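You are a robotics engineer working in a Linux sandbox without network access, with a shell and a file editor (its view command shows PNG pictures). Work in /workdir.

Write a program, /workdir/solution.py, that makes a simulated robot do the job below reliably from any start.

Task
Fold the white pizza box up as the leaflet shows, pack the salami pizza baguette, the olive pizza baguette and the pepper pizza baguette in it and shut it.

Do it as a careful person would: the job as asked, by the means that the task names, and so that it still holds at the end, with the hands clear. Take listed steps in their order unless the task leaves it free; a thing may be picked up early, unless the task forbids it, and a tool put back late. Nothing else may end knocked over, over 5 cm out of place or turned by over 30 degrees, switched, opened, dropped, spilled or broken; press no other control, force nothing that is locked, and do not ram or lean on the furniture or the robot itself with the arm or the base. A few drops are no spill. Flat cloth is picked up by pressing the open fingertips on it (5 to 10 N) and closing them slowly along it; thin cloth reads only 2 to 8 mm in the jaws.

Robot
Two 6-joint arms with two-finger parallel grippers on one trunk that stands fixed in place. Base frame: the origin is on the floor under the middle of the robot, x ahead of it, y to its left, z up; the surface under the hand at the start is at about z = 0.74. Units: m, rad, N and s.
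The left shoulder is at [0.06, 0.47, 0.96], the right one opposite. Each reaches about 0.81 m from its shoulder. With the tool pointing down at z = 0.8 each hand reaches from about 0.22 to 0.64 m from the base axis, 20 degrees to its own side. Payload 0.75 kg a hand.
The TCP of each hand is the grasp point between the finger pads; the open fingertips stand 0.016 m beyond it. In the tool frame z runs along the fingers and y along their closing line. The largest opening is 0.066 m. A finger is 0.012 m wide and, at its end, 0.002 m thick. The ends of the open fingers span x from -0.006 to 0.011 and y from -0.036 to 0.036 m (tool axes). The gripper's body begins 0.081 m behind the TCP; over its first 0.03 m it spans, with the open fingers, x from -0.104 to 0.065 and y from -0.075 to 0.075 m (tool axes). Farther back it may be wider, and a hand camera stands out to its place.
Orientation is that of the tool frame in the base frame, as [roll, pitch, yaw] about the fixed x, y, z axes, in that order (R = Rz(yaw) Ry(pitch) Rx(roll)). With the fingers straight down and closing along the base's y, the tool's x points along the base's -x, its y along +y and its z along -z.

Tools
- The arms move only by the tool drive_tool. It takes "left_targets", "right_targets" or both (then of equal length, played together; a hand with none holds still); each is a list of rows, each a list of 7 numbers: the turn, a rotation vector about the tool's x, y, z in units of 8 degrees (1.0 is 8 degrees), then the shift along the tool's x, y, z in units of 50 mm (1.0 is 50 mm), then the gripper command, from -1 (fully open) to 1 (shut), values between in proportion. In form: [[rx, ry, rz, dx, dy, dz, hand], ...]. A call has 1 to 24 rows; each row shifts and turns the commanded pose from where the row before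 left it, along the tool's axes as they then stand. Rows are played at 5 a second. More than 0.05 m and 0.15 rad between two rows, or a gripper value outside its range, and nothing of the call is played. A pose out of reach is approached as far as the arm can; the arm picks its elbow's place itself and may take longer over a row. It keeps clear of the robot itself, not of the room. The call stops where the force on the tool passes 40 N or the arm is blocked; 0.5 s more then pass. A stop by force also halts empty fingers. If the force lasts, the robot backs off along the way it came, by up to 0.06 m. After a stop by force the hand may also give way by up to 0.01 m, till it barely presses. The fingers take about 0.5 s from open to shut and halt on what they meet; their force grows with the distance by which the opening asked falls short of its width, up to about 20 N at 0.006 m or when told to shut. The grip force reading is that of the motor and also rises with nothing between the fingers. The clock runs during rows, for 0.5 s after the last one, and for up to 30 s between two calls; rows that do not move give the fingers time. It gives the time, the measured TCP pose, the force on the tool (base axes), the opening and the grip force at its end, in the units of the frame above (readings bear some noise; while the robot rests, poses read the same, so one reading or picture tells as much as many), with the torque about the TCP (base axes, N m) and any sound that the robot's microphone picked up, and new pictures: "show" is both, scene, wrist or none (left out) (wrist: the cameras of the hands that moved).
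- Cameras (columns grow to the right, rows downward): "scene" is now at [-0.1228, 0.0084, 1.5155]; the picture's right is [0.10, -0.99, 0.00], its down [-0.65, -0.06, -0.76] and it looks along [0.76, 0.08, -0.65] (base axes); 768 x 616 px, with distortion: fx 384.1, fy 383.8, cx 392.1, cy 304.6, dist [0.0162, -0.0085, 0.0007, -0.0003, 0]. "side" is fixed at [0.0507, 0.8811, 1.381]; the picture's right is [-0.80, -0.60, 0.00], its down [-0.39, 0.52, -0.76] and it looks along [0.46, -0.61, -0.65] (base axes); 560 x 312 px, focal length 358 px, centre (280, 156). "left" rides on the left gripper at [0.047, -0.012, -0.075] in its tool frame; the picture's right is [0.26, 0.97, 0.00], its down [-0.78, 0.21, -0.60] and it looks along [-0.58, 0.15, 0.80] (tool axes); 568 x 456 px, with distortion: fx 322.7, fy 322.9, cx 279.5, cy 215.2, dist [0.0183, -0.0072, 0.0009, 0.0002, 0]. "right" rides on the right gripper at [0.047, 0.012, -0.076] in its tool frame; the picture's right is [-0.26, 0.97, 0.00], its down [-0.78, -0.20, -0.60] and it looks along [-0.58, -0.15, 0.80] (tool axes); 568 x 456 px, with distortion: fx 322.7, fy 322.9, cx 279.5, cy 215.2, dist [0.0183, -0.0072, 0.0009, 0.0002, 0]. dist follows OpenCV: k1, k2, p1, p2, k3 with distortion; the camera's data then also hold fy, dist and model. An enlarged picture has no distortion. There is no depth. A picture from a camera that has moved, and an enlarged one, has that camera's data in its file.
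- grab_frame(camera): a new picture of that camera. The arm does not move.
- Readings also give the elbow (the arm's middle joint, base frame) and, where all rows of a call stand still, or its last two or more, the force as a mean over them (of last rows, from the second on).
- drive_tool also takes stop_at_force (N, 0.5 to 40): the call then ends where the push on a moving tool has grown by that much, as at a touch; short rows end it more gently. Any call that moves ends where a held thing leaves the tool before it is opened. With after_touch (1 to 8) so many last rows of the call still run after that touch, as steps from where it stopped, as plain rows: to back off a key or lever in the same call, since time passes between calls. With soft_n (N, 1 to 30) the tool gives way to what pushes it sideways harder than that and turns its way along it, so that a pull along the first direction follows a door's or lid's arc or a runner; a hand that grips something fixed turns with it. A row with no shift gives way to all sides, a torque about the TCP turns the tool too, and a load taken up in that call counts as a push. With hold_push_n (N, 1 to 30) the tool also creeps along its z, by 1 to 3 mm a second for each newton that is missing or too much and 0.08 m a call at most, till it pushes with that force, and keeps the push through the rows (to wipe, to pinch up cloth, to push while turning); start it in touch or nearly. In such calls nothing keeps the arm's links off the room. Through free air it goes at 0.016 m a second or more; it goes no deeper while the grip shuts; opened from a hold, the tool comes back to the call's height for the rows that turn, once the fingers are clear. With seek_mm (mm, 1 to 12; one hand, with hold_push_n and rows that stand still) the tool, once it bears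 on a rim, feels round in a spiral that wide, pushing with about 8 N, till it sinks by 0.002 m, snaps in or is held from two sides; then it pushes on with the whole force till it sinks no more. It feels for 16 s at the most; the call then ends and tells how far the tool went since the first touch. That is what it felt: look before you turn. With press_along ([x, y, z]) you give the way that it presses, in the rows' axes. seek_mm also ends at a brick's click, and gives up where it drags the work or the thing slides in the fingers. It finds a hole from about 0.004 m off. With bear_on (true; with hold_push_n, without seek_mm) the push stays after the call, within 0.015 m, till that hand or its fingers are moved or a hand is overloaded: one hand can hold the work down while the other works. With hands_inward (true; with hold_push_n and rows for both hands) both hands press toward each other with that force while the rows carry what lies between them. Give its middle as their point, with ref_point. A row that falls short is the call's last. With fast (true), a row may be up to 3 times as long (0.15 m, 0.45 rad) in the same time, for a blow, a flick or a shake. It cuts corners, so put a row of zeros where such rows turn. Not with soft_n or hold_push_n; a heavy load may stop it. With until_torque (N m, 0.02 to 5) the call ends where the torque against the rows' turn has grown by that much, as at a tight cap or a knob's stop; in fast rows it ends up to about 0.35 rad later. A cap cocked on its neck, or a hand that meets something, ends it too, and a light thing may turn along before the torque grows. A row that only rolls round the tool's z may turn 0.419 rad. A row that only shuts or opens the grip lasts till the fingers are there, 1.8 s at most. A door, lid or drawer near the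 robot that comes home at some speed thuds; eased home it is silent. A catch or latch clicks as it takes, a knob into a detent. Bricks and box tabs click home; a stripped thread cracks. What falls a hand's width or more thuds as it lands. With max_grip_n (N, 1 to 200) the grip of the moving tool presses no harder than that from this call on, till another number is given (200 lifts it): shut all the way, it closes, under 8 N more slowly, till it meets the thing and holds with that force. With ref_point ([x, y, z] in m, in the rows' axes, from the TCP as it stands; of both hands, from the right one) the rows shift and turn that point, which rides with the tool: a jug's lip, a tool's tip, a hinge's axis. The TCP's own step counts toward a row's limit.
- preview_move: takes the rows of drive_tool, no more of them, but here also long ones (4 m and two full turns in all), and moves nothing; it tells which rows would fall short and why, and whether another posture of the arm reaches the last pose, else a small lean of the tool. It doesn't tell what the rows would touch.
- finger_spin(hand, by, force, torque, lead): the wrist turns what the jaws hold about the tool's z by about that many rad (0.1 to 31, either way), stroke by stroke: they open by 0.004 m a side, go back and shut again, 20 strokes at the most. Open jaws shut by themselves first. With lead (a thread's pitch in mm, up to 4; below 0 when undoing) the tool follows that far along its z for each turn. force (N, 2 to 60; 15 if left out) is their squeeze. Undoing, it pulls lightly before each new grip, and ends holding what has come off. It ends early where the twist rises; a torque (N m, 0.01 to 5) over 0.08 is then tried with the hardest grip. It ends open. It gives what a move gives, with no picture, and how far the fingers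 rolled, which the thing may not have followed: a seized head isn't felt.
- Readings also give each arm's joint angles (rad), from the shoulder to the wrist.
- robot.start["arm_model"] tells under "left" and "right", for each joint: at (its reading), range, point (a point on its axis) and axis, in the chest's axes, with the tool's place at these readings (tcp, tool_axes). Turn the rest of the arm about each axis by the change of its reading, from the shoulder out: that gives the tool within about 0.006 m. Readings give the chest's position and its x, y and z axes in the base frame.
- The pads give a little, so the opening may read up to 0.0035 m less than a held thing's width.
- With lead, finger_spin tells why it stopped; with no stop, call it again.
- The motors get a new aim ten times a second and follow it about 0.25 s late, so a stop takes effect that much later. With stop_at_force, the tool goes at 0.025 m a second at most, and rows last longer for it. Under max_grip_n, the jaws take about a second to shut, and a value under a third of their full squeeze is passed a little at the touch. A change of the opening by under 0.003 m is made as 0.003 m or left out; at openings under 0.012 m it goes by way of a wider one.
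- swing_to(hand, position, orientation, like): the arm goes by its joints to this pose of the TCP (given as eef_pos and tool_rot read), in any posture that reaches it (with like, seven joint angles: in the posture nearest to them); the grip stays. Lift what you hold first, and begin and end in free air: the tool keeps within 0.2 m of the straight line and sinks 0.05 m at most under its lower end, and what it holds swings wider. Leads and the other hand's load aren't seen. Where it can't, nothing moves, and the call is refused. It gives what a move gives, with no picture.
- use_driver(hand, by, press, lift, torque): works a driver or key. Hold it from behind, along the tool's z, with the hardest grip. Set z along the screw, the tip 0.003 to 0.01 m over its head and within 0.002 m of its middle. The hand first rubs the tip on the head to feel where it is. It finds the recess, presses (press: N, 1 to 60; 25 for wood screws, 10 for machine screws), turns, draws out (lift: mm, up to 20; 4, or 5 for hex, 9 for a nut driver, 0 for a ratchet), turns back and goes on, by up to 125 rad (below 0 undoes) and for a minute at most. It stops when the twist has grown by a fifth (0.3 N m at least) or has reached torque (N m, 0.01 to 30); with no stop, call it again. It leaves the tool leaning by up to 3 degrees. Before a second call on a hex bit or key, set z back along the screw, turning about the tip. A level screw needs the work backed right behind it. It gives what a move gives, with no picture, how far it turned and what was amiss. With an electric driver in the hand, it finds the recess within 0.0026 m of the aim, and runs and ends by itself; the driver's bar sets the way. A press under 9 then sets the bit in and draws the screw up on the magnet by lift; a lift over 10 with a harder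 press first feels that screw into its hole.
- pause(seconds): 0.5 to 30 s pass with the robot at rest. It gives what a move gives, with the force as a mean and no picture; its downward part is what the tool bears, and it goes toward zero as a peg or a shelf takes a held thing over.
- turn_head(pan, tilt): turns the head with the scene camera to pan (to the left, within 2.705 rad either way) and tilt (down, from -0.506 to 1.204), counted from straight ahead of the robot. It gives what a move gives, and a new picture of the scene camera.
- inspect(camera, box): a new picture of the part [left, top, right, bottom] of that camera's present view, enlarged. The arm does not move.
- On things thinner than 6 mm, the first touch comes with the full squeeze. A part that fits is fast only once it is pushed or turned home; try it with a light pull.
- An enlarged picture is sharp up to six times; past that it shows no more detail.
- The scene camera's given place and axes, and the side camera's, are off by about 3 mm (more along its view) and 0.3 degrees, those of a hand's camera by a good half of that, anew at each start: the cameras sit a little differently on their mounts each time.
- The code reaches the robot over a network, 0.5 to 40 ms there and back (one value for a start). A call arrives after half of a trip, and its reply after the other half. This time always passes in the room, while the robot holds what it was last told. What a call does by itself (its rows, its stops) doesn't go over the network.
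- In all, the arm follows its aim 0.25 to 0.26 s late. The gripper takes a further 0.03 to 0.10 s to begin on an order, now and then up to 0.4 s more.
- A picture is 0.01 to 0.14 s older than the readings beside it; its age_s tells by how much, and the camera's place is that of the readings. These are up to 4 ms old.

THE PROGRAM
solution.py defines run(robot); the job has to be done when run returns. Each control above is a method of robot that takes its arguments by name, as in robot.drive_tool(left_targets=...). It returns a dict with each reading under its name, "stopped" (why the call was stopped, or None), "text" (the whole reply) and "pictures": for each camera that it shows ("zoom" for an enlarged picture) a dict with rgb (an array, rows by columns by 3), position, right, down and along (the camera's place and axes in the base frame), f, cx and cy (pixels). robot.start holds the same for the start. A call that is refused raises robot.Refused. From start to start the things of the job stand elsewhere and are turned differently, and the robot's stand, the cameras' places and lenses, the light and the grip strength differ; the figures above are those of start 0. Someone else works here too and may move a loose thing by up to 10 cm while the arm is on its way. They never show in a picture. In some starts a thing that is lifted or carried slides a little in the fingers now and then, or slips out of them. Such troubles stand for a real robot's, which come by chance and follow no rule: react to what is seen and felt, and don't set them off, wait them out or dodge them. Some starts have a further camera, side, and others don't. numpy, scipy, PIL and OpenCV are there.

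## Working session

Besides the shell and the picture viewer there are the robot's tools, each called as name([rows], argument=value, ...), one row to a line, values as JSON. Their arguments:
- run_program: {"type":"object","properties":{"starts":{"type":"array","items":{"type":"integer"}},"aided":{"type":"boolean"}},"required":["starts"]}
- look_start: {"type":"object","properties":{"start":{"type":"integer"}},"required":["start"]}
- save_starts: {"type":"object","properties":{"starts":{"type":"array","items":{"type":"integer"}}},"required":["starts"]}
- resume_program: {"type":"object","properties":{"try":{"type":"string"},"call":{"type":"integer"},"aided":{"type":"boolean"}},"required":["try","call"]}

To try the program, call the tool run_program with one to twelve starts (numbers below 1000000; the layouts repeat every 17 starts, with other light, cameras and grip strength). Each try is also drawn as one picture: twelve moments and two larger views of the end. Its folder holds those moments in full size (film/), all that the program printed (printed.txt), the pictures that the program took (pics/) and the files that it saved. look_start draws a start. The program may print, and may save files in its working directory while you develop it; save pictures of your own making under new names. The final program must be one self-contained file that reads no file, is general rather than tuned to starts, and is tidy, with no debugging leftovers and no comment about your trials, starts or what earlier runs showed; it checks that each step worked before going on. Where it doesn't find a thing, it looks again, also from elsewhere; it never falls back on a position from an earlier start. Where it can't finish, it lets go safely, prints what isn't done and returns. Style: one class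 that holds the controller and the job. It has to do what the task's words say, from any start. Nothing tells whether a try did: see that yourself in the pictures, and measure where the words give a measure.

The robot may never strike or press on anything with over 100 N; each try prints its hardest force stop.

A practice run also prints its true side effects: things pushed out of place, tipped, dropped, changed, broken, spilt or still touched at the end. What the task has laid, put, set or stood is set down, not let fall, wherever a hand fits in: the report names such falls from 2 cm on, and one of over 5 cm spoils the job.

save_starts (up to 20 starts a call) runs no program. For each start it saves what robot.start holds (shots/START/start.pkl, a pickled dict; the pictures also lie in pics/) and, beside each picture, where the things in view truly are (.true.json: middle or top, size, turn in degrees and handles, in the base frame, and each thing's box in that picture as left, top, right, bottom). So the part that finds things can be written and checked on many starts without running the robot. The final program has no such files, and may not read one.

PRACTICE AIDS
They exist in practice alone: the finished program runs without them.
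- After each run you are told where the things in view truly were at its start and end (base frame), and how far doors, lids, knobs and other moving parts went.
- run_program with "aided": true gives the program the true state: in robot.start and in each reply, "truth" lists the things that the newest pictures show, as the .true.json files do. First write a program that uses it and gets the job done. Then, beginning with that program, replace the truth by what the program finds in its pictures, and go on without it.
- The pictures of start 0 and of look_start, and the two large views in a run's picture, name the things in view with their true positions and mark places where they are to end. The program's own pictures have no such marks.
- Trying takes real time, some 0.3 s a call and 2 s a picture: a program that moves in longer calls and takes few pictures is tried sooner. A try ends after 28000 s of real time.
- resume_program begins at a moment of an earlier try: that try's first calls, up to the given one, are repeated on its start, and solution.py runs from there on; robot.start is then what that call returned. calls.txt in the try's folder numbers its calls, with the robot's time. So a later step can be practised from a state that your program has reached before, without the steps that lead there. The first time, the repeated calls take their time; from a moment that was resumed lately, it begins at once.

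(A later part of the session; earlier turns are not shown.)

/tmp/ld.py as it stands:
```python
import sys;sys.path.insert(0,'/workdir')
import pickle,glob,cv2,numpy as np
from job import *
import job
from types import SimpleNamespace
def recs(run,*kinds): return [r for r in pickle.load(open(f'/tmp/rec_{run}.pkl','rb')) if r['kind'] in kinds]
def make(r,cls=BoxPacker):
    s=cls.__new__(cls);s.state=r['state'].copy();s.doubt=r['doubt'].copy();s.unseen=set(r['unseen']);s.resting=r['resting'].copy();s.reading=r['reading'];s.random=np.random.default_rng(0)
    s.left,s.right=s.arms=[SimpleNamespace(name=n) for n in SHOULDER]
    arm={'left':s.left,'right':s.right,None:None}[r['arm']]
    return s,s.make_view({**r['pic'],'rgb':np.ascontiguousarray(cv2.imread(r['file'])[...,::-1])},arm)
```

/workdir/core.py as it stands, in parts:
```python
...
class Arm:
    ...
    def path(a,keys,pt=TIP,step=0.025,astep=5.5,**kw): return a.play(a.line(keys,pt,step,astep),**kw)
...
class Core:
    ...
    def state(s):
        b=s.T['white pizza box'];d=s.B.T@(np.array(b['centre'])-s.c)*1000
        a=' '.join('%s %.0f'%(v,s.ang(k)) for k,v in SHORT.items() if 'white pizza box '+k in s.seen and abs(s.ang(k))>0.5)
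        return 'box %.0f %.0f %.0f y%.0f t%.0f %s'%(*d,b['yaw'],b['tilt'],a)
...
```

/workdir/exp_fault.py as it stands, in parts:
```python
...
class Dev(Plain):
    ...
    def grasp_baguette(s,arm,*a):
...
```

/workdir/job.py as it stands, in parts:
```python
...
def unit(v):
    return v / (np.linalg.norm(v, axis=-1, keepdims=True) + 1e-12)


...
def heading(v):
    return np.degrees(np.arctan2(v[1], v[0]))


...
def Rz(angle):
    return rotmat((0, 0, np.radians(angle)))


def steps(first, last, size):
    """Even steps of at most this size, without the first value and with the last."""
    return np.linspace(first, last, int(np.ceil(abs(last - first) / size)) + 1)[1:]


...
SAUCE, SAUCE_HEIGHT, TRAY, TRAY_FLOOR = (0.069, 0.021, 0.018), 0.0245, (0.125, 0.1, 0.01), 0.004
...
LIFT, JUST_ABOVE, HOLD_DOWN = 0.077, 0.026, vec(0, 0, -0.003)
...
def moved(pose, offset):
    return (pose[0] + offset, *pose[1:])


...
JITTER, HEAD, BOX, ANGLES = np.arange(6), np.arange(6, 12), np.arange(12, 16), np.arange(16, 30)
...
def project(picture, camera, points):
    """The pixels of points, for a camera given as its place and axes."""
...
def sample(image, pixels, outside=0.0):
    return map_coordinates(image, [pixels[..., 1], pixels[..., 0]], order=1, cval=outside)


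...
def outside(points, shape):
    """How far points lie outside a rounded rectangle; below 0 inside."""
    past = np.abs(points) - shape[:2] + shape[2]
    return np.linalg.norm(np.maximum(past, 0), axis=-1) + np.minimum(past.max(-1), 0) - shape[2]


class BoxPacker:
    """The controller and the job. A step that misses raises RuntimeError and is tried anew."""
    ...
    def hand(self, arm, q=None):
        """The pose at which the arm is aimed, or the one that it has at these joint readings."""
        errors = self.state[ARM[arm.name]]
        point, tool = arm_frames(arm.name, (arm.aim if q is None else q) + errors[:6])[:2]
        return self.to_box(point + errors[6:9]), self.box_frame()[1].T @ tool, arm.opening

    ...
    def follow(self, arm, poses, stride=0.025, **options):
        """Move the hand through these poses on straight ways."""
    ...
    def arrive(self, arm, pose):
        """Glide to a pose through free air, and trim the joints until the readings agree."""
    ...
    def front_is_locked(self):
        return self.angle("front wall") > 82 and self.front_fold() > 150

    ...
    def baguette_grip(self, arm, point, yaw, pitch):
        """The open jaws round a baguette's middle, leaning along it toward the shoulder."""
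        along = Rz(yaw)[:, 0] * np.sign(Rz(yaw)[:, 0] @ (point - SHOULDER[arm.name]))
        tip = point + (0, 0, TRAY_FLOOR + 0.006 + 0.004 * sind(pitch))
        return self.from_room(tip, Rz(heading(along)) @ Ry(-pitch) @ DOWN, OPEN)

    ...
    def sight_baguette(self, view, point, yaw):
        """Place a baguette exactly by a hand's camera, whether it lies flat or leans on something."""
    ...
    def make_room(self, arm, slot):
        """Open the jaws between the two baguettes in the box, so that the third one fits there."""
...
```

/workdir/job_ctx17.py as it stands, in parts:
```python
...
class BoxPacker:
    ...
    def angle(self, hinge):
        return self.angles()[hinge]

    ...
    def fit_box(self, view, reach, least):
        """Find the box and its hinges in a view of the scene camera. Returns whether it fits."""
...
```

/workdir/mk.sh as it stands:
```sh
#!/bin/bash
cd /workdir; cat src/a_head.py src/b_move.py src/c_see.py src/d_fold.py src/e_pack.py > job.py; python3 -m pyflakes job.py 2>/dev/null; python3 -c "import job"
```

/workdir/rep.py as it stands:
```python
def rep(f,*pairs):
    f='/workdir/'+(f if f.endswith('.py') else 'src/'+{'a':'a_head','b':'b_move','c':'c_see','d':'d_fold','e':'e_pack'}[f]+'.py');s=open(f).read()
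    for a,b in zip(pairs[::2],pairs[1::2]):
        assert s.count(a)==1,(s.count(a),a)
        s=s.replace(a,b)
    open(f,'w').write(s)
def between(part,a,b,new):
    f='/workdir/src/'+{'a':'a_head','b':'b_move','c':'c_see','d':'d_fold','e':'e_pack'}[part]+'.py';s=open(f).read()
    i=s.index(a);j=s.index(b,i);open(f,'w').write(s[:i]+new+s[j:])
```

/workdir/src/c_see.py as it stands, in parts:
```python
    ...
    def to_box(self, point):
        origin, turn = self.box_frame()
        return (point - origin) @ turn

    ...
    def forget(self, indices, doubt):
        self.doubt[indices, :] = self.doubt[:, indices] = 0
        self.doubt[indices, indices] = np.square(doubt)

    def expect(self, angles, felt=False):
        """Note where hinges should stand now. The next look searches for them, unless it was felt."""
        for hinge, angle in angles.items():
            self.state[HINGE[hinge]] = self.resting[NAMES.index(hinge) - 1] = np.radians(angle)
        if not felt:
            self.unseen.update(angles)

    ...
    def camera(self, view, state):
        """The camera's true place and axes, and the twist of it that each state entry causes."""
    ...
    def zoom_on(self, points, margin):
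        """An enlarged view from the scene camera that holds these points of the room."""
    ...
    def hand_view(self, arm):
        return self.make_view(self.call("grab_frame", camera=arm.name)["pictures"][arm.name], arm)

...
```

```bash
cd /workdir && cp src_ctx17/*.py src/ && python3 - <<'EOF'
from rep import rep, between
rep('b','''        self.tray = None
''','''        self.tray = self.food_view = None
''')
rep('c','''        view, food = self.zoom_on(middle + np.outer((-1, 1), (0, 0.12, 0)), 0.24), {}
''','''        view = self.food_view = self.zoom_on(middle + np.outer((-1, 1), (0, 0.12, 0)), 0.24)
        food = {}
''','if score > 0.27 and cheese > 0.1:','if score > 0.22 and cheese > 0.1:',
'''        self.forget(BOX[[0, 1, 3]], (0.02, 0.02, 0.1))
''','''        self.forget(BOX[[0, 1, 3]], (0.02, 0.02, 0.1))
        if self.front_is_locked():
            self.expect({"near side": 90, "far side": 90}, felt=True)
''',
'''        if not felt:
            self.unseen.update(angles)
''','''        self.unseen = self.unseen - set(angles) if felt else self.unseen | set(angles)
''')
rep('e','''    def check_unmoved(self, view, point, yaw, slack):
''','''    def sight_leaning(self, view, point, yaw):
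        """Place a baguette that rests on something, by fitting both its ends along the scene camera's
        rays till its outline suits the hand's view as well. None if it lies flat."""
        spots = np.array(list(product(steps(-0.08, 0.08, 0.0055), steps(-0.03, 0.03, 0.0032))))
        inner, outer = (np.abs(outside(spots, SAUCE) - at) < 0.003 for at in (-0.003, 0.003))
        spots, weights = spots[inner | outer], (inner / inner.sum() - outer / outer.sum())[inner | outer]
        ray = unit(self.food_view.place - point)
        ends = point + (0, 0, SAUCE_HEIGHT) + 0.025 * ray + np.outer((-0.06, 0.06), Rz(yaw)[:, 0])
        spread = np.kron(np.eye(2), 0.007**2 * np.eye(3) + 0.04**2 * np.outer(ray, ray))
        for _ in range(12):
            guesses = self.random.multivariate_normal(ends.ravel(), spread, 3000).reshape(-1, 2, 3)
            along = unit(guesses[:, 1] - guesses[:, 0])
            rims = guesses.mean(1, keepdims=True) + spots @ np.stack([along, unit(np.cross((0, 0, 1), along))], 1)
            scores = sum(sample(v.sauce, project(v.picture, self.camera(v, self.state), rims)) @ weights / 2
                         for v in (self.food_view, view))
            best = guesses[np.argsort(scores)[-80:]]
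            ends, spread = best.mean(0), 1.5 * np.cov(best.reshape(-1, 6).T)
        point = ends.mean(0) - (0, 0, SAUCE_HEIGHT)
        return (point, heading(ends[1] - ends[0])) if scores.max() > 0.3 and self.to_box(point)[2] > 0.014 else None

    def check_unmoved(self, view, point, yaw, slack):
''','''        point, yaw = self.sight_baguette(self.hand_view(arm), point, yaw)
        grip = self.baguette_grip(arm, point, yaw, pitch)
        self.arrive(arm, moved(grip, (0, 0, JUST_ABOVE)))
        self.check_unmoved(self.hand_view(arm), point, yaw, 0.006)
''','''        view = self.hand_view(arm)
        leaning = self.sight_leaning(view, point, yaw)
        point, yaw = leaning or self.sight_baguette(view, point, yaw)
        grip = self.baguette_grip(arm, point, yaw, pitch)
        self.arrive(arm, moved(grip, (0, 0, JUST_ABOVE)))
        if not leaning:
            self.check_unmoved(self.hand_view(arm), point, yaw, 0.006)
''','''[:2]).max() > 0.1:
            self.make_room(arm, slot)
        self.grasp_baguette(arm, *wanted[kind], pitch)
        for _ in range(2):
            self.follow(arm, [moved(slot, (0, 0, LIFT))], stride=0.015)
''','''[:2]).max() > 0.16:
            self.make_room(arm, slot)
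        self.grasp_baguette(arm, *wanted[kind], pitch)
        height = max(LIFT, self.hand(arm)[0][2] - slot[0][2])
        for _ in range(2):
            self.follow(arm, [moved(slot, (0, 0, height))], stride=0.015)
''')
EOF
grep -n "felt=" src/*.py; ./mk.sh; cat > /tmp/fit7.py <<'EOF'
import sys,time;sys.path.insert(0,'/tmp')
from ld import *
import inspect,textwrap
src=textwrap.dedent(inspect.getsource(BoxPacker.sight_leaning)).rsplit('    return',1)[0]+'    return scores.max(),point,heading(ends[1]-ends[0])\n'
exec(src,job.__dict__);fit=job.sight_leaning
flat=[]
def one(run):
    food=None;first=False
    for r in recs(run,'food','sight'):
        s,v=make(r)
        if r['kind']=='food': food=v;first=True;continue
        if not first: continue
        first=False;s.food_view=food
        p,y=r['args'][:2]
        th=[t for k,t in (r['things'] or {}).items() if 'baguette' in k]
        t=min(th,key=lambda t:np.linalg.norm(np.array(t['centre'])-p-(0,0,0.04))) if th else None
        up=t and t['centre'][2]>0.76
        t0=time.time();res=[fit(s,v,p,y) for _ in range(3 if up else 1)];t0=time.time()-t0
        if up or s.to_box(res[0][1])[2]>0.008: print(f"{run[9:]} {r['n']} {r['arm']} {[('%.2f'%x[0],*(x[1]*1000-(0,0,740)).round().astype(int).tolist(),round(x[2])) for x in res]} true {t and (np.array(t['centre'])*1000-(0,0,753)).round()} {t and (t['yaw']%180,t['tilt'])} {t0:.1f}s",flush=True)
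        else: flat.append((res[0][0],s.to_box(res[0][1])[2]))
for run in sys.argv[1:]: one(run)
print(len(flat),np.percentile(flat,[0,50,100],axis=0))
EOF
time python3 /tmp/fit7.py $(cd runs; ls -d 085_* 086_*)
```

```text
src/c_see.py:36:    def expect(self, angles, felt=False):
src/c_see.py:222:            self.expect({"near side": 90, "far side": 90}, felt=True)
src/d_fold.py:139:        self.expect({wall: 83}, felt=True)
158 552 left [('0.46', 348, 172, 26, 96), ('0.46', 348, 172, 26, 96), ('0.46', 348, 172, 26, 96)] true [350. 165.  30.] (95.0, 32) 2.9s
158 563 left [('0.46', 348, 172, 26, 96), ('0.46', 348, 172, 26, 96), ('0.46', 348, 172, 26, 96)] true [350. 165.  30.] (95.0, 32) 3.2s
158 574 left [('0.46', 348, 172, 25, 96), ('0.46', 348, 172, 25, 96), ('0.46', 348, 172, 25, 96)] true [350. 165.  30.] (95.0, 32) 3.0s
158 585 left [('0.46', 348, 172, 26, 96), ('0.46', 348, 172, 26, 96), ('0.46', 348, 172, 26, 96)] true [350. 165.  30.] (95.0, 32) 3.0s
158 596 left [('0.45', 348, 172, 26, 96), ('0.45', 348, 172, 26, 96), ('0.45', 348, 172, 26, 96)] true [350. 165.  30.] (95.0, 32) 3.1s
164 558 left [('0.46', 355, 159, 27, 81), ('0.46', 355, 159, 27, 81), ('0.46', 355, 159, 27, 81)] true [354. 152.  31.] (80.0, 34) 3.4s
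164 575 left [('0.46', 354, 159, 29, 82), ('0.46', 354, 159, 29, 82), ('0.46', 354, 159, 29, 82)] true [354. 152.  31.] (80.0, 34) 2.8s
164 591 left [('0.46', 354, 159, 29, 82), ('0.46', 354, 159, 29, 82), ('0.46', 354, 159, 29, 82)] true [354. 152.  31.] (80.0, 34) 3.1s
164 608 left [('0.47', 354, 159, 29, 82), ('0.47', 354, 159, 29, 82), ('0.47', 354, 159, 29, 82)] true [354. 152.  31.] (80.0, 34) 3.1s
164 622 left [('0.46', 354, 159, 29, 82), ('0.46', 354, 159, 29, 82), ('0.46', 354, 159, 29, 82)] true [354. 152.  31.] (80.0, 34) 3.2s
171 514 left [('0.48', 349, 152, 29, 92), ('0.48', 349, 152, 29, 92), ('0.48', 349, 152, 29, 92)] true [351. 146.  32.] (91.0, 36) 3.1s
174 527 left [('0.53', 370, 64, 27, 91), ('0.53', 370, 64, 27, 91), ('0.53', 370, 64, 27, 91)] true [371.  76.  32.] (91.0, 33) 3.1s
175 573 left [('0.61', 435, 89, 28, 90), ('0.61', 435, 89, 28, 90), ('0.61', 435, 89, 28, 90)] true [433.  97.  32.] (90.0, 33) 3.3s
176 525 left [('0.55', 324, 22, 23, 78), ('0.55', 324, 22, 23, 79), ('0.55', 324, 22, 23, 78)] true [321.  30.  25.] (80.0, 25) 3.1s
176 539 left [('0.54', 324, 22, 22, 79), ('0.54', 324, 22, 22, 79), ('0.54', 324, 22, 22, 79)] true [321.  30.  25.] (80.0, 25) 3.1s
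176 554 left [('0.54', 324, 22, 23, 79), ('0.54', 324, 22, 23, 79), ('0.54', 324, 22, 23, 79)] true [321.  30.  25.] (80.0, 25) 3.0s
176 569 left [('0.56', 324, 22, 23, 79), ('0.56', 324, 22, 23, 79), ('0.56', 324, 22, 23, 79)] true [321.  30.  25.] (80.0, 25) 3.0s
176 584 left [('0.51', 323, 22, 23, 79), ('0.51', 323, 22, 23, 79), ('0.51', 323, 22, 23, 79)] true [321.  30.  25.] (80.0, 25) 3.1s
178 586 left [('0.39', 391, 162, 25, 94), ('0.39', 391, 162, 25, 94), ('0.39', 391, 162, 25, 94)] true [395. 155.  25.] (93.0, 26) 3.3s
178 605 left [('0.46', 398, 155, 14, 95), ('0.46', 398, 155, 14, 95), ('0.46', 398, 155, 14, 95)] true [401. 149.  20.] (94.0, 28) 3.2s
178 622 left [('0.46', 403, 157, 13, 95), ('0.46', 403, 157, 13, 95), ('0.46', 403, 157, 13, 95)] true [405. 152.  19.] (94.0, 27) 3.1s
179 539 left [('0.47', 352, 82, 49, 90), ('0.47', 352, 82, 49, 90), ('0.47', 352, 82, 49, 90)] true [350.  81.  50.] (89.0, 5) 3.0s
179 553 left [('0.46', 352, 82, 49, 90), ('0.46', 352, 82, 49, 90), ('0.46', 352, 82, 49, 90)] true [350.  81.  50.] (89.0, 5) 3.1s
179 567 left [('0.46', 352, 82, 49, 90), ('0.46', 352, 82, 49, 90), ('0.46', 352, 82, 49, 90)] true [350.  81.  50.] (89.0, 5) 2.9s
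179 581 left [('0.47', 352, 82, 48, 90), ('0.47', 352, 82, 48, 90), ('0.47', 352, 82, 48, 90)] true [350.  81.  50.] (89.0, 5) 3.0s
179 597 left [('0.47', 352, 82, 49, 90), ('0.47', 352, 82, 49, 90), ('0.47', 352, 82, 49, 90)] true [350.  81.  50.] (89.0, 5) 3.2s
180 582 left [('0.58', 372, 100, 22, 95), ('0.58', 372, 100, 22, 95), ('0.58', 372, 100, 22, 95)] true [370. 104.  27.] (96.0, 27) 3.3s
181 513 left [('0.51', 442, 103, 47, 91), ('0.51', 442, 103, 47, 91), ('0.51', 442, 103, 47, 91)] true [443. 104.  49.] (92.0, 1) 3.4s
96 [[ 3.81281588e-01 -1.03596699e-02]
 [ 4.84616302e-01  6.12076427e-05]
 [ 5.95543683e-01  7.09655096e-03]]
real	3m23.522s
user	6m15.331s
sys	0m16.447s
```

```bash
cd /workdir && python3 - <<'EOF'
from rep import rep, between
rep('e','''        point = ends.mean(0) - (0, 0, SAUCE_HEIGHT)
        return (point, heading(ends[1] - ends[0])) if scores.max() > 0.3 and self.to_box(point)[2] > 0.014 else None
''','''        if scores.max() < 0.3 or self.to_box(ends)[:, 2].max() < SAUCE_HEIGHT + 0.024:
            return None
        return ends.mean(0) - (0, 0, SAUCE_HEIGHT), heading(ends[1] - ends[0])
''')
EOF
./mk.sh; cat > /tmp/pin.py <<'EOF'
import sys,time,re;sys.path.insert(0,'/tmp')
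from ld import *
import job_ctx17
for run in sys.argv[1:]:
    n6=[int(l.split()[0]) for l in open(f'/workdir/runs/{run}/log.txt') if '== 6 ' in l][0]
    res={0:[],1:[]}
    R=[r for r in recs(run,'box') if r['n']>n6 and r['truth'] and r['args'][0]<0.03 and not r['unseen']]
    for r in R[::3]:
        for k,cls in enumerate((job_ctx17.BoxPacker,BoxPacker)):
            s,v=make(r,cls);sh=[]
            o=s.refine
            def ref(*a):
                x=o(*a);sh.append(x[2]);return x
            s.refine=ref
            ok=s.fit_box(v,0.02,0.0)
            e=(s.state[BOX]-r['truth'][0])
            res[k].append((sh[-1],e[0]*1000,e[1]*1000,np.degrees(e[3]),s.angle('near side'),s.angle('far side')))
    print(run[9:],len(res[0]),*[f"| share {np.mean(a[:,0]):.2f} err {a[:,1:4].mean(0).round(1)} sd {a[:,1:4].std(0).round(1)} NS {a[:,4].min():.0f}-{a[:,4].max():.0f} FS {a[:,5].min():.0f}" for a in map(np.array,res.values())],flush=True)
EOF
time python3 /tmp/pin.py 086_start{170,171,173,174,177,180} 085_start{155,158,167}
```

```text
170 11 | share 0.81 err [-4.6  7.7  0.4] sd [0.7 0.5 0.1] NS 56-74 FS 85 | share 0.86 err [-4.3  7.8  0.4] sd [0.6 0.4 0.2] NS 88-92 FS 87
171 12 | share 0.86 err [-0.8  0.5 -0.3] sd [0.3 0.7 0.1] NS 89-93 FS 87 | share 0.87 err [-0.7  0.5 -0.3] sd [0.4 0.7 0.1] NS 89-92 FS 87
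173 13 | share 0.85 err [-3.8  1.7  0. ] sd [0.6 0.9 0.2] NS 88-90 FS 88 | share 0.85 err [-3.7  1.7  0. ] sd [0.6 0.9 0.2] NS 88-90 FS 88
174 11 | share 0.76 err [-0.1 -3.5 -0.3] sd [1.3 1.1 0.1] NS 62-90 FS 88 | share 0.77 err [-0.3 -3.7 -0.3] sd [0.7 0.8 0.1] NS 87-90 FS 88
177 12 | share 0.86 err [-0.4  0.8 -0.1] sd [1.7 1.3 0.2] NS 87-91 FS 88 | share 0.85 err [-0.4  0.8 -0.1] sd [1.7 1.3 0.2] NS 88-91 FS 88
180 11 | share 0.76 err [2.2 1.8 0. ] sd [1.3 1.8 0.2] NS 84-92 FS 89 | share 0.76 err [1.9 1.8 0. ] sd [1.3 1.9 0.2] NS 85-91 FS 89
155 15 | share 0.87 err [-2.1 -5.6 -0.2] sd [0.8 0.4 0.2] NS 61-91 FS 87 | share 0.87 err [-2.1 -5.6 -0.2] sd [0.9 0.4 0.2] NS 61-91 FS 87
158 11 | share 0.83 err [-3.1  0.9  0.1] sd [0.5 0.3 0.2] NS 89-90 FS 88 | share 0.83 err [-3.1  0.9  0.1] sd [0.4 0.3 0.2] NS 89-90 FS 88
167 11 | share 0.83 err [ 0.5 -0.  -0. ] sd [0.4 0.5 0.1] NS 88-92 FS 89 | share 0.83 err [ 0.5 -0.  -0. ] sd [0.4 0.5 0.1] NS 88-92 FS 89
real	0m50.155s
user	1m14.534s
sys	0m2.749s
```

```bash
cd /workdir && ls && wc -l src/*.py job.py && grep -n "front_is_locked" -r src | head -20 && cat mk.sh && cat dev.json
```

```text
__pycache__
body.py
boxm.py
cal1.py
core.py
dev.json
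dev.py
dev_solution.py
dry.py
dry2.py
dry2_ctx11.py
dry3.py
e1.py
ev.py
exp1.py
exp_fault.py
exp_near.py
ff.sh
fg.sh
fit061.pkl
fl.sh
foodcal.py
geo0.py
grasps.py
id1.py
id2.py
id3.py
id4.py
id5.py
id6.py
id7.py
job.py
job_ctx16.py
job_ctx17.py
kin.py
lagfit.py
last.sh
lay.py
layouts.json
lg.py
m1.png
m2.png
mk.sh
montage.py
near.pkl
old_collect.py
ortho.py
pick_0
pick_1
pics
rep.py
runs
shots
sol_chain.py
sol_front.py
sol_main.py
solution.py
src
src_ctx10
src_ctx11
src_ctx13
src_ctx14
src_ctx15a
src_ctx16a
src_ctx17
start0
t1.py
t2.py
t3.py
v.png
wrap.py
wrap_ctx11.py
   294 src/a_head.py
   306 src/b_move.py
   345 src/c_see.py
   406 src/d_fold.py
   365 src/e_pack.py
  1716 job.py
  3432 total
src/c_see.py:221:        if self.front_is_locked():
src/e_pack.py:339:            ("lock the front wall", self.front_is_locked, self.lock_front),
src/d_fold.py:145:        y = -0.05 if self.front_is_locked() else 0.035
src/d_fold.py:291:    def front_is_locked(self):
#!/bin/bash
cd /workdir; cat src/a_head.py src/b_move.py src/c_see.py src/d_fold.py src/e_pack.py > job.py; python3 -m pyflakes job.py 2>/dev/null; python3 -c "import job"
{"until": 15, "oracle": false, "misses": 7, "film": [], "exp": "exp_fault.py", "faults": {"0": ["slip", 0, -0.08], "1": ["slip", 1, -0.08], "2": ["slip", 2, -0.095], "3": ["slip", 0, -0.12], "4": ["slip", 1, -0.125], "5": ["slip", 2, -0.12], "6": ["slip", 0, -0.145], "7": ["slip", 1, -0.05], "8": ["slip", 2, -0.055], "9": ["slip", 1, -0.1], "10": ["slip", 2, -0.15], "11": ["slip", 0, -0.105]}}
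```

```bash
cd /workdir && cat src/c_see.py
```

```text
    # ---- The box as the filter has it ----

    def box_frame(self, state=None):
        place = (self.state if state is None else state)[BOX]
        return place[:3], rotmat((0, 0, place[3]))

    def angles(self, state=None):
        return dict(zip(HINGE, np.degrees((self.state if state is None else state)[ANGLES])))

    def angle(self, hinge):
        return self.angles()[hinge]

    def to_room(self, point):
        origin, turn = self.box_frame()
        return origin + np.asarray(point) @ turn.T

    def to_box(self, point):
        origin, turn = self.box_frame()
        return (point - origin) @ turn

    def room_frames(self, state):
        """The turns and shifts of all panels, from the flat drawing to the room."""
        origin, turn = self.box_frame(state)
        turns, shifts = map(np.array, zip(*panel_frames(self.angles(state)).values()))
        return turn @ turns, origin + shifts @ turn.T

    def card_points(self, without=()):
        turns, shifts = self.room_frames(self.state)
        points = np.einsum("nij,nj->ni", turns[CARD_PANEL], CARD_POINT) + shifts[CARD_PANEL]
        return points[~np.isin(CARD_PANEL, [NAMES.index(name) for name in without])]

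    def forget(self, indices, doubt):
        self.doubt[indices, :] = self.doubt[:, indices] = 0
        self.doubt[indices, indices] = np.square(doubt)

    def expect(self, angles, felt=False):
        """Note where hinges should stand now. The next look searches for them, unless it was felt."""
        for hinge, angle in angles.items():
            self.state[HINGE[hinge]] = self.resting[NAMES.index(hinge) - 1] = np.radians(angle)
        self.unseen = self.unseen - set(angles) if felt else self.unseen | set(angles)

    # ---- Seeing ----

    def make_view(self, picture, arm=None):
        """A picture with its white balanced on the card, and what stuff it shows where."""
        rgb = cv2.GaussianBlur(picture["rgb"].astype("f4"), (0, 0), 0.7) + 4
        bright = rgb[rgb[..., 2] >= np.percentile(rgb[..., 2], 94)]
        rgb /= np.median(bright, 0)
        red, green, blue = rgb.transpose(2, 0, 1)
        dark = cv2.morphologyEx((rgb.max(2) < 0.36).astype("u1"), cv2.MORPH_OPEN, disc(4))
        axes = np.array([picture["right"], picture["down"], picture["along"]]).T
        view = SimpleNamespace(
            picture=picture, arm=arm, rgb=rgb, level=np.log(blue), maps={},
            card=((red < 1.52 * blue) & (blue > 0.3)).astype("f4"),
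            wood=((red > 1.5 * blue) & (red < 1.65 * green) & (red > 0.35)).astype("f4"),
            sauce=np.clip(np.log(red / green) / 0.6 - 0.6, 0, 1),
            hidden=cv2.dilate(dark, disc(2)).astype("f4"),
            place=np.array(picture["position"]), axes=Rotation.from_matrix(axes).as_matrix())
        if arm:
            view.q = self.joints(arm)
            point, tool = arm_frames(arm.name, view.q)[:2]
            view.place, view.axes = (view.place - point) @ tool, tool.T @ view.axes
        return view

    def camera(self, view, state):
        """The camera's true place and axes, and the twist of it that each state entry causes."""
        linear, angular = np.zeros((2, len(state), 3))
        if view.arm:
            mine = ARM[view.arm.name]
            q = view.q + state[mine[:6]] + state[JITTER]
            point, tool, joint_axes, origins = arm_frames(view.arm.name, q)
            base, mount = state[mine[6:9]], mine[9:]
            place, axes = point + base + tool @ view.place, tool @ view.axes
            for joints in (mine[:6], JITTER):
                linear[joints], angular[joints] = np.cross(origins + base, joint_axes), joint_axes
            linear[mine[6:9]], mounts = np.eye(3), [mount]
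        else:
            place, axes, mounts = view.place, view.axes, [HEAD, JITTER]
        for mount in mounts:
            place, axes = place + axes @ state[mount[:3]], axes @ rotmat(state[mount[3:]])
            linear[mount[:3]] = angular[mount[3:]] = axes.T
            linear[mount[3:]] = np.cross(place, axes.T)
        return place, axes, np.hstack([linear, angular])

    def visible_edges(self, view, state):
        """The rim points at which white card should end in the picture, and the way across."""
        camera = self.camera(view, state)
        turns, shifts = self.room_frames(state)
        point = np.einsum("nij,nj->ni", turns[RIM_PANEL], RIM_POINT) + shifts[RIM_PANEL]
        out, face = np.einsum("nij,nj->ni", turns[RIM_PANEL], RIM_OUT), turns[RIM_PANEL, :, 2]
        ray = unit(point - camera[0])
        facing, cut_facing = -(face * ray).sum(1), -(out * ray).sum(1)
        face = face * np.sign(facing)[:, None]
        point = point + face * CARD / 2
        beyond = unit(out * np.abs(facing)[:, None] - face * cut_facing[:, None])
        rays = (np.vstack([point, point + 0.006 * beyond]) - camera[0]) @ turns
        eye = np.einsum("pi,pij->pj", camera[0] - shifts, turns)[:, None]
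        share = -eye[..., 2] / (rays[..., 2] + 1e-12)
        met = (panel_at(eye + share[..., None] * rays) == np.arange(len(NAMES))[:, None]) & (share > 0)
        first, behind = np.split(np.where(met, share, 9).min(0), 2)
        depth = (point - camera[0]) @ camera[1][:, 2]
        shown = (depth > 0.03) & ((1 - first) * depth < 0.005) & ((1 - behind) * depth < 0.008)
        shown &= RIM_CUT & (cut_facing > 0.2) | (behind == 9) & (np.abs(facing) > 0.12)
        point, beyond, along = point[shown], beyond[shown], np.cross(out, face)[shown]
        pixel, ahead, past = (project(view.picture, camera, point + 1e-4 * d) for d in (0, along, beyond))
        across = unit(ahead - pixel)[:, ::-1] * (1, -1)
        across *= np.sign((across * (past - pixel)).sum(1))[:, None]
        return SimpleNamespace(point=point, pixel=pixel, across=across, panel=RIM_PANEL[shown],
                               camera=camera, turns=turns, shifts=shifts)

    def evidence(self, view, pixel, across, slack):
        """For each edge point: 1 if the picture has such an edge within the slack, below 0 if not."""
        if slack not in view.maps:
            dx, dy = (cv2.Sobel(view.level, -1, *order, scale=1 / 8) for order in ((1, 0), (0, 1)))
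            size, maps = np.hypot(dx, dy), []
            grid = np.dstack(np.meshgrid(*map(np.arange, size.shape[::-1]))).astype("f4")
            inner = grid + 2.5 * np.dstack([dx, dy]) / (size[..., None] + 1e-9)
            strength = np.clip(size / 0.06 - 0.4, 0, 1) * cv2.remap(view.card, inner, None, 0)
            for way in np.arange(16) * np.pi / 8:
                aligned = -(dx * np.cos(way) + dy * np.sin(way)) > 0.88 * size
                found = cv2.dilate(strength * aligned * (1 - view.hidden), disc(slack))
                found = cv2.GaussianBlur(found, (0, 0), 0.4 * slack)
                maps.append(np.pad(found - 0.45 * (1 - view.hidden), 1))
            view.maps[slack] = np.array(maps)
        maps = view.maps[slack]
        way = np.round(np.arctan2(across[..., 1], across[..., 0]) * 8 / np.pi).astype(int) % 16
        cell = np.clip(pixel + 1.5, 0, (maps.shape[2] - 1, maps.shape[1] - 1)).astype(int)
        return maps[way, cell[..., 1], cell[..., 0]] / 0.55

    def likeliest(self, view, states, slack, costs=0):
        edges = (self.visible_edges(view, state) for state in states)
        scores = [self.evidence(view, e.pixel, e.across, slack).sum() for e in edges]
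        return states[np.argmax(np.array(scores) - costs)]

    def search_place(self, view, state, reach, swing, size):
        """Slide and turn the whole box over a grid and return the state that suits best."""
        edges = self.visible_edges(view, state)
        thin = max(1, int(size / 0.003))
        points, across = edges.point[::thin] - state[BOX[:3]], edges.across[::thin]
        grid = np.r_[-reach, steps(-reach, reach, size)]
        slides = np.array(list(product(grid, grid, [0])))
        slack = max(2, round(0.6 * size * view.picture["f"]))
        best = -np.inf
        for yaw in np.r_[-swing, steps(-swing, swing, 220 * size)]:
            moved = state[BOX[:3]] + slides[:, None] + points @ Rz(yaw).T
            pixels = project(view.picture, edges.camera, moved)
            scores = self.evidence(view, pixels, across @ Rz(-yaw)[:2, :2].T, slack).sum(1)
            if scores.max() > best:
                best, change = scores.max(), np.r_[slides[scores.argmax()], np.radians(yaw)]
        state = state.copy()
        state[BOX] += change
        return state

    def search_angles(self, view, state, expected):
        """Swing each freshly moved hinge through its range, also with its child held level."""
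        if self.unseen.issuperset(FRONT):
            curls = [list(front_angles(*curl).values()) for curl in product(range(30, 91, 6), range(60, 181, 30))]
            states = np.tile(state, (len(curls) + 1, 1))
            states[1:, [HINGE[hinge] for hinge in FRONT]] = np.radians(curls)
            state = self.likeliest(view, states, 3, 3 * np.abs(states - expected)[:, ANGLES].sum(1))
        hinges = [hinge for hinge in HINGE if hinge in self.unseen]
        pairs = [(PANELS[hinge][0], hinge) for hinge in hinges[::-1] if PANELS[hinge][0] in hinges]
        for hinge, child in [(hinge, None) for hinge in hinges] + pairs * 2:
            for first, second in [(hinge, child)] + [(child, None)] * bool(child):
                size = 1.5 if "lid" in carried_by(first) and not second else 4
                options = np.radians(np.arange(-3, 125, size))
                states = np.tile(state, (len(options), 1))
                states[:, HINGE[first]] = options
                if second:
                    states[:, HINGE[second]] += state[HINGE[first]] - options
                away = np.abs(states - expected)[:, ANGLES].sum(1)
                state = self.likeliest(view, np.vstack([state, states]), 3,
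                                       np.r_[np.abs(state - expected)[ANGLES].sum(), away] * 3)
        return state

    def refine(self, view, state, prior, radii):
        """Pull the edges onto the picture's. Returns the state, its doubt and the share that fits."""
        sure = np.linalg.inv(self.doubt)
        for radius in radii:
            edges = self.visible_edges(view, state)
            offsets = np.arange(-radius - 3, radius + 3.1, 0.5)
            pixels = edges.pixel[:, None] + edges.across[:, None] * offsets[:, None]
            level, free = sample(view.level, pixels), sample(view.hidden, pixels, 1) < 0.5
            drop = (level[:, 4:-8] - level[:, 8:-4]) * (sample(view.card, pixels[:, :-12]) > 0.5)
            drop *= free[:, :-12] & free[:, 12:]
            peak = (np.minimum(drop, 0.2 + 0.2 * drop) * (1 - 0.4 * (offsets[6:-6] / radius)**2)).argmax(1)
            light = np.exp(level)
            fall = np.maximum(light[:, :-1] - light[:, 1:], 0)**2
            fall *= np.abs(offsets[1:] - 0.25 - offsets[6 + peak, None]) < 2.5
            miss = fall @ (offsets[1:] - 0.25) / (fall.sum(1) + 1e-12)
            found = drop[np.arange(len(peak)), peak] > 0.09
            weight = found / (1 + (miss / max(0.8, radius / 3))**2)**2
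            jacobian = self.edge_jacobian(view, state, edges, edges.pixel, edges.across)
            total = sure + jacobian.T @ (jacobian * weight[:, None])
            state = state + np.linalg.solve(total, jacobian.T @ (weight * miss) - sure @ (state - prior))
        fits = (found & (np.abs(miss) < 1.5))[free.all(1)]
        return state, np.linalg.inv(total), fits.sum() / max(len(fits), 40)

    def edge_jacobian(self, view, state, edges, pixel, across):
        """How many pixels each edge point moves across its edge with each entry of the state."""
        place, axes, camera_twists = edges.camera
        seen = (edges.point - place) @ axes
        slope = np.c_[across, -(across * seen[:, :2]).sum(1) / seen[:, 2]]
        slope = slope @ axes.T * view.picture["f"] / seen[:, 2:]
        lever = np.c_[slope, np.cross(edges.point, slope)]
        jacobian = -lever @ camera_twists.T
        jacobian[:, BOX[:3]] = slope
        jacobian[:, BOX[3]] = np.cross(edges.point - state[BOX[:3]], slope)[:, 2]
        for number, (_, pivot, axis, _) in list(enumerate(PANELS.values()))[1:]:
            axis = edges.turns[number] @ vec(*axis, 0)
            pivot = edges.turns[number] @ vec(*pivot, 0) + edges.shifts[number]
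            moved = lever @ np.r_[np.cross(pivot, axis), axis]
            jacobian[:, ANGLES[number - 1]] = moved * CARRIES[edges.panel, number - 1]
        return jacobian

    def fit_box(self, view, reach, least):
        """Find the box and its hinges in a view of the scene camera. Returns whether it fits."""
        self.state[JITTER] = 0
        self.forget(JITTER, [0.0003] * 3 + [0.0002] * 3)
        self.forget(BOX[[0, 1, 3]], (0.02, 0.02, 0.1))
        if self.front_is_locked():
            self.expect({"near side": 90, "far side": 90}, felt=True)
        loose = {name for hinge in self.unseen for name in carried_by(hinge)}
        loose = np.array([hinge in loose for hinge in HINGE])
        self.forget(ANGLES, np.where(loose, 0.2, 0.05))
        state = self.state.copy()
        state[ANGLES] = np.where(loose, state[ANGLES], self.resting)
        if reach > 0.03:
            state = self.search_place(view, state, reach, 36, max(0.008, reach / 24))
        state = self.search_place(view, state, 0.021, 6, 0.003)
        starts = [state] + [self.search_angles(view, state, self.state)] * bool(self.unseen)
        fits = [self.refine(view, start, start, (9, 6, 4, 3, 2, 2)) for start in starts]
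        state, doubt, share = fits[-1] if fits[-1][2] > fits[0][2] + 0.015 else fits[0]
        least *= 0.7 if self.lid_slope() > 150 else 1
        if share > least:
            self.state, self.doubt, self.unseen = state, doubt, set()
            self.resting = np.where(loose | (doubt[ANGLES, ANGLES] < 0.02**2), state[ANGLES], self.resting)
        return share > least

    def fit_hand(self, view):
        """Learn an arm's errors from how its camera sees the box. Returns whether it fits."""
        self.state[JITTER] = 0
        self.forget(JITTER, np.radians([0.06, 0.08, 0.08, 0.25, 0.25, 0.25]))
        spread = np.linalg.cholesky(self.doubt + 1e-14 * np.eye(len(self.state)))
        state = self.state
        for count, scale, slack in ((300, 1, 14), (100, 0.4, 8)):
            guesses = state + scale * self.random.standard_normal((count, len(state))) @ spread.T
            state = self.likeliest(view, np.vstack([state, guesses]), slack)
        state, doubt, share = self.refine(view, state, self.state, (18, 12, 8, 5, 3, 2, 2))
        if share > 0.7:
            self.state, self.doubt = state, doubt
        return share > 0.7

    def zoom_on(self, points, margin):
        """An enlarged view from the scene camera that holds these points of the room."""
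        scene = self.scene
        camera = np.array(scene["position"]), np.array([scene["right"], scene["down"], scene["along"]]).T
        corners = margin * np.array(list(product((-1, 1), (-1, 1), [0])))
        pixels = project(scene, camera, (points[:, None] + corners).reshape(-1, 3))
        box = np.clip([pixels.min(0), pixels.max(0)], 0, scene["rgb"].shape[1::-1]).astype(int)
        reply = self.call("inspect", camera="scene", box=box.ravel().tolist())
        return self.make_view(reply["pictures"]["zoom"])

    def hand_view(self, arm):
        return self.make_view(self.call("grab_frame", camera=arm.name)["pictures"][arm.name], arm)

    def look(self, arm=None):
        """See where the box is, near its last place or farther off, and check an arm against it."""
        if not any(self.fit_box(self.zoom_on(self.card_points(), reach + 0.03), reach, least)
                   for reach, least in ((0.02, 0.75), (0.13, 0.55))):
            raise RuntimeError("the box can't be made out")
        if arm:
            self.fit_hand(self.hand_view(arm))

    def find_box(self):
        """Search the whole table for the box, with the head turned other ways if need be."""
        for pan, tilt in ((0.2, 0.9), (0.55, 0.9), (-0.15, 0.9), (0.2, 0.7)):
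            self.scene = self.call("turn_head", pan=pan, tilt=tilt)["pictures"]["scene"]
            if self.fit_box(self.zoom_on(self.card_points(), 0.25), 0.25, 0.6):
                return self.look()
        raise RuntimeError("the box is not to be found")

    def from_above(self, view, image, xs, ys, height):
        """An image of the view redrawn on a level grid: rows follow x and columns y."""
        points = np.stack(np.meshgrid(xs, ys, [self.state[BOX[2]] + height], indexing="ij"), -1)
        pixels = project(view.picture, self.camera(view, self.state), points[:, :, 0])
        return cv2.remap(image, pixels.astype("f4"), None, cv2.INTER_LINEAR)

    def measure_table(self, view):
        """Find the table's near edge, and how far the table is free past both ends of the blank."""
        xs, ys = np.arange(0.2, 0.7, 0.002), self.state[BOX[1]] + np.arange(-0.5, 0.7, 0.002)
        red = self.from_above(view, view.rgb[..., 0].copy(), xs, ys, 0) + 1e-3
        wood = self.from_above(view, view.wood, xs, ys, 0) > 0.5
        cells = np.stack(np.meshgrid(xs, ys, [0], indexing="ij"), -1)[:, :, 0]
        blank = cv2.dilate((panel_at(self.to_box(cells)) >= 0).astype("u1"), disc(6)) > 0
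        rise = gaussian_filter1d(np.log(red), 1, 0, order=1)
        rise = (np.minimum(rise, 0.1) * (np.roll(wood, -4, 0) & ~blank)).sum(1) / (~blank).sum(1)
        rise[xs > self.state[BOX[0]] - 0.05] = 0
        peaks = (rise > 0.5 * rise.max()) & (rise >= np.roll(rise, 1)) & (rise >= np.roll(rise, -1))
        self.edge = xs[peaks][-1]
        taken = ~(wood | blank) & (xs[:, None] > self.edge + 0.012) & (xs[:, None] < self.edge + 0.28)
        blocked, middle = taken.sum(0) > 8, self.to_room((0, 0.1, 0))[1]
        self.free = (max(ys[blocked & (ys < middle)], default=ys[0]),
                     min(ys[blocked & (ys > middle)], default=ys[-1]))

    def outlines(self, view, image, shape, middle, reach, yaws, height, cell=0.002):
        """Where the image is bright just inside a shape and dark outside: (score, point, yaw), best first."""
        grid = np.arange(-reach - shape[0], reach + shape[0], cell)
        top = self.from_above(view, image, middle[0] + grid, middle[1] + grid, height)
        span = np.arange(-round(1.3 * shape[0] / cell), round(1.3 * shape[0] / cell) + 1) * cell
        local, scores = np.stack(np.meshgrid(span, span, indexing="ij"), -1), []
        for yaw in yaws:
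            distance = outside(local @ Rz(yaw)[:2, :2], shape)
            inner, outer = (np.exp(-((distance - at) / 0.003)**2) for at in (-0.003, 0.005))
            scores.append(cv2.filter2D(top, -1, (inner / inner.sum() - outer / outer.sum()).astype("f4")))
        best, near = np.max(scores, 0), np.abs(grid) <= reach
        peaks = np.argwhere((best >= cv2.dilate(best, disc(0.03 / cell))) & near & near[:, None])
        found = [(best[i, j], vec(middle[0] + grid[i], middle[1] + grid[j], self.state[BOX[2]]),
                  yaws[np.argmax([score[i, j] for score in scores])]) for i, j in peaks]
        return sorted(found, key=lambda match: -match[0])

    def find_food(self):
        """The baguettes by kind as (point, yaw), and the tray under or beside them."""
        middle = vec(0.5, (self.free[0] + self.state[BOX[1]]) / 2 - 0.04, self.state[BOX[2]])
        view = self.food_view = self.zoom_on(middle + np.outer((-1, 1), (0, 0.12, 0)), 0.24)
        food = {}
        matches = self.outlines(view, view.sauce, SAUCE, middle, 0.32, np.arange(0, 180, 4), SAUCE_HEIGHT)
        for score, point, yaw in matches:
            spots = np.array(list(product(np.arange(-0.055, 0.055, 0.001), np.arange(-0.012, 0.012, 0.001),
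                                          [SAUCE_HEIGHT])))
            pixels = project(view.picture, self.camera(view, self.state), point + spots @ Rz(yaw).T)
            red, green, blue = (sample(view.rgb[..., k], pixels) for k in range(3))
            cheese = np.mean((green > 1.3 * blue) & (red < 1.4 * green))
            light = red / np.percentile(red, 80)
            toppings = {"salami": np.mean(red > 2 * green) / 0.48, "olive": np.mean(light < 0.35) / 0.13,
                        "pepper": np.mean((green > red) & (green > 1.3 * blue) & (light < 0.75)) / 0.15}
            if score > 0.22 and cheese > 0.1:
                food.setdefault(max(toppings, key=toppings.get), (point, yaw))
        around = self.tray[0] if self.tray else vec(0.5, self.free[0] - 0.1)
        score, *tray = self.outlines(view, 1 - view.wood, TRAY, around, 0.14, np.arange(-40, 41, 2), 0.01)[0]
        self.tray = tray if score > 0.3 else None
        if self.tray:
            self.free = tray[0][1] + np.abs(Rz(tray[1])[1, :2]) @ TRAY[:2], self.free[1]
        return food
```

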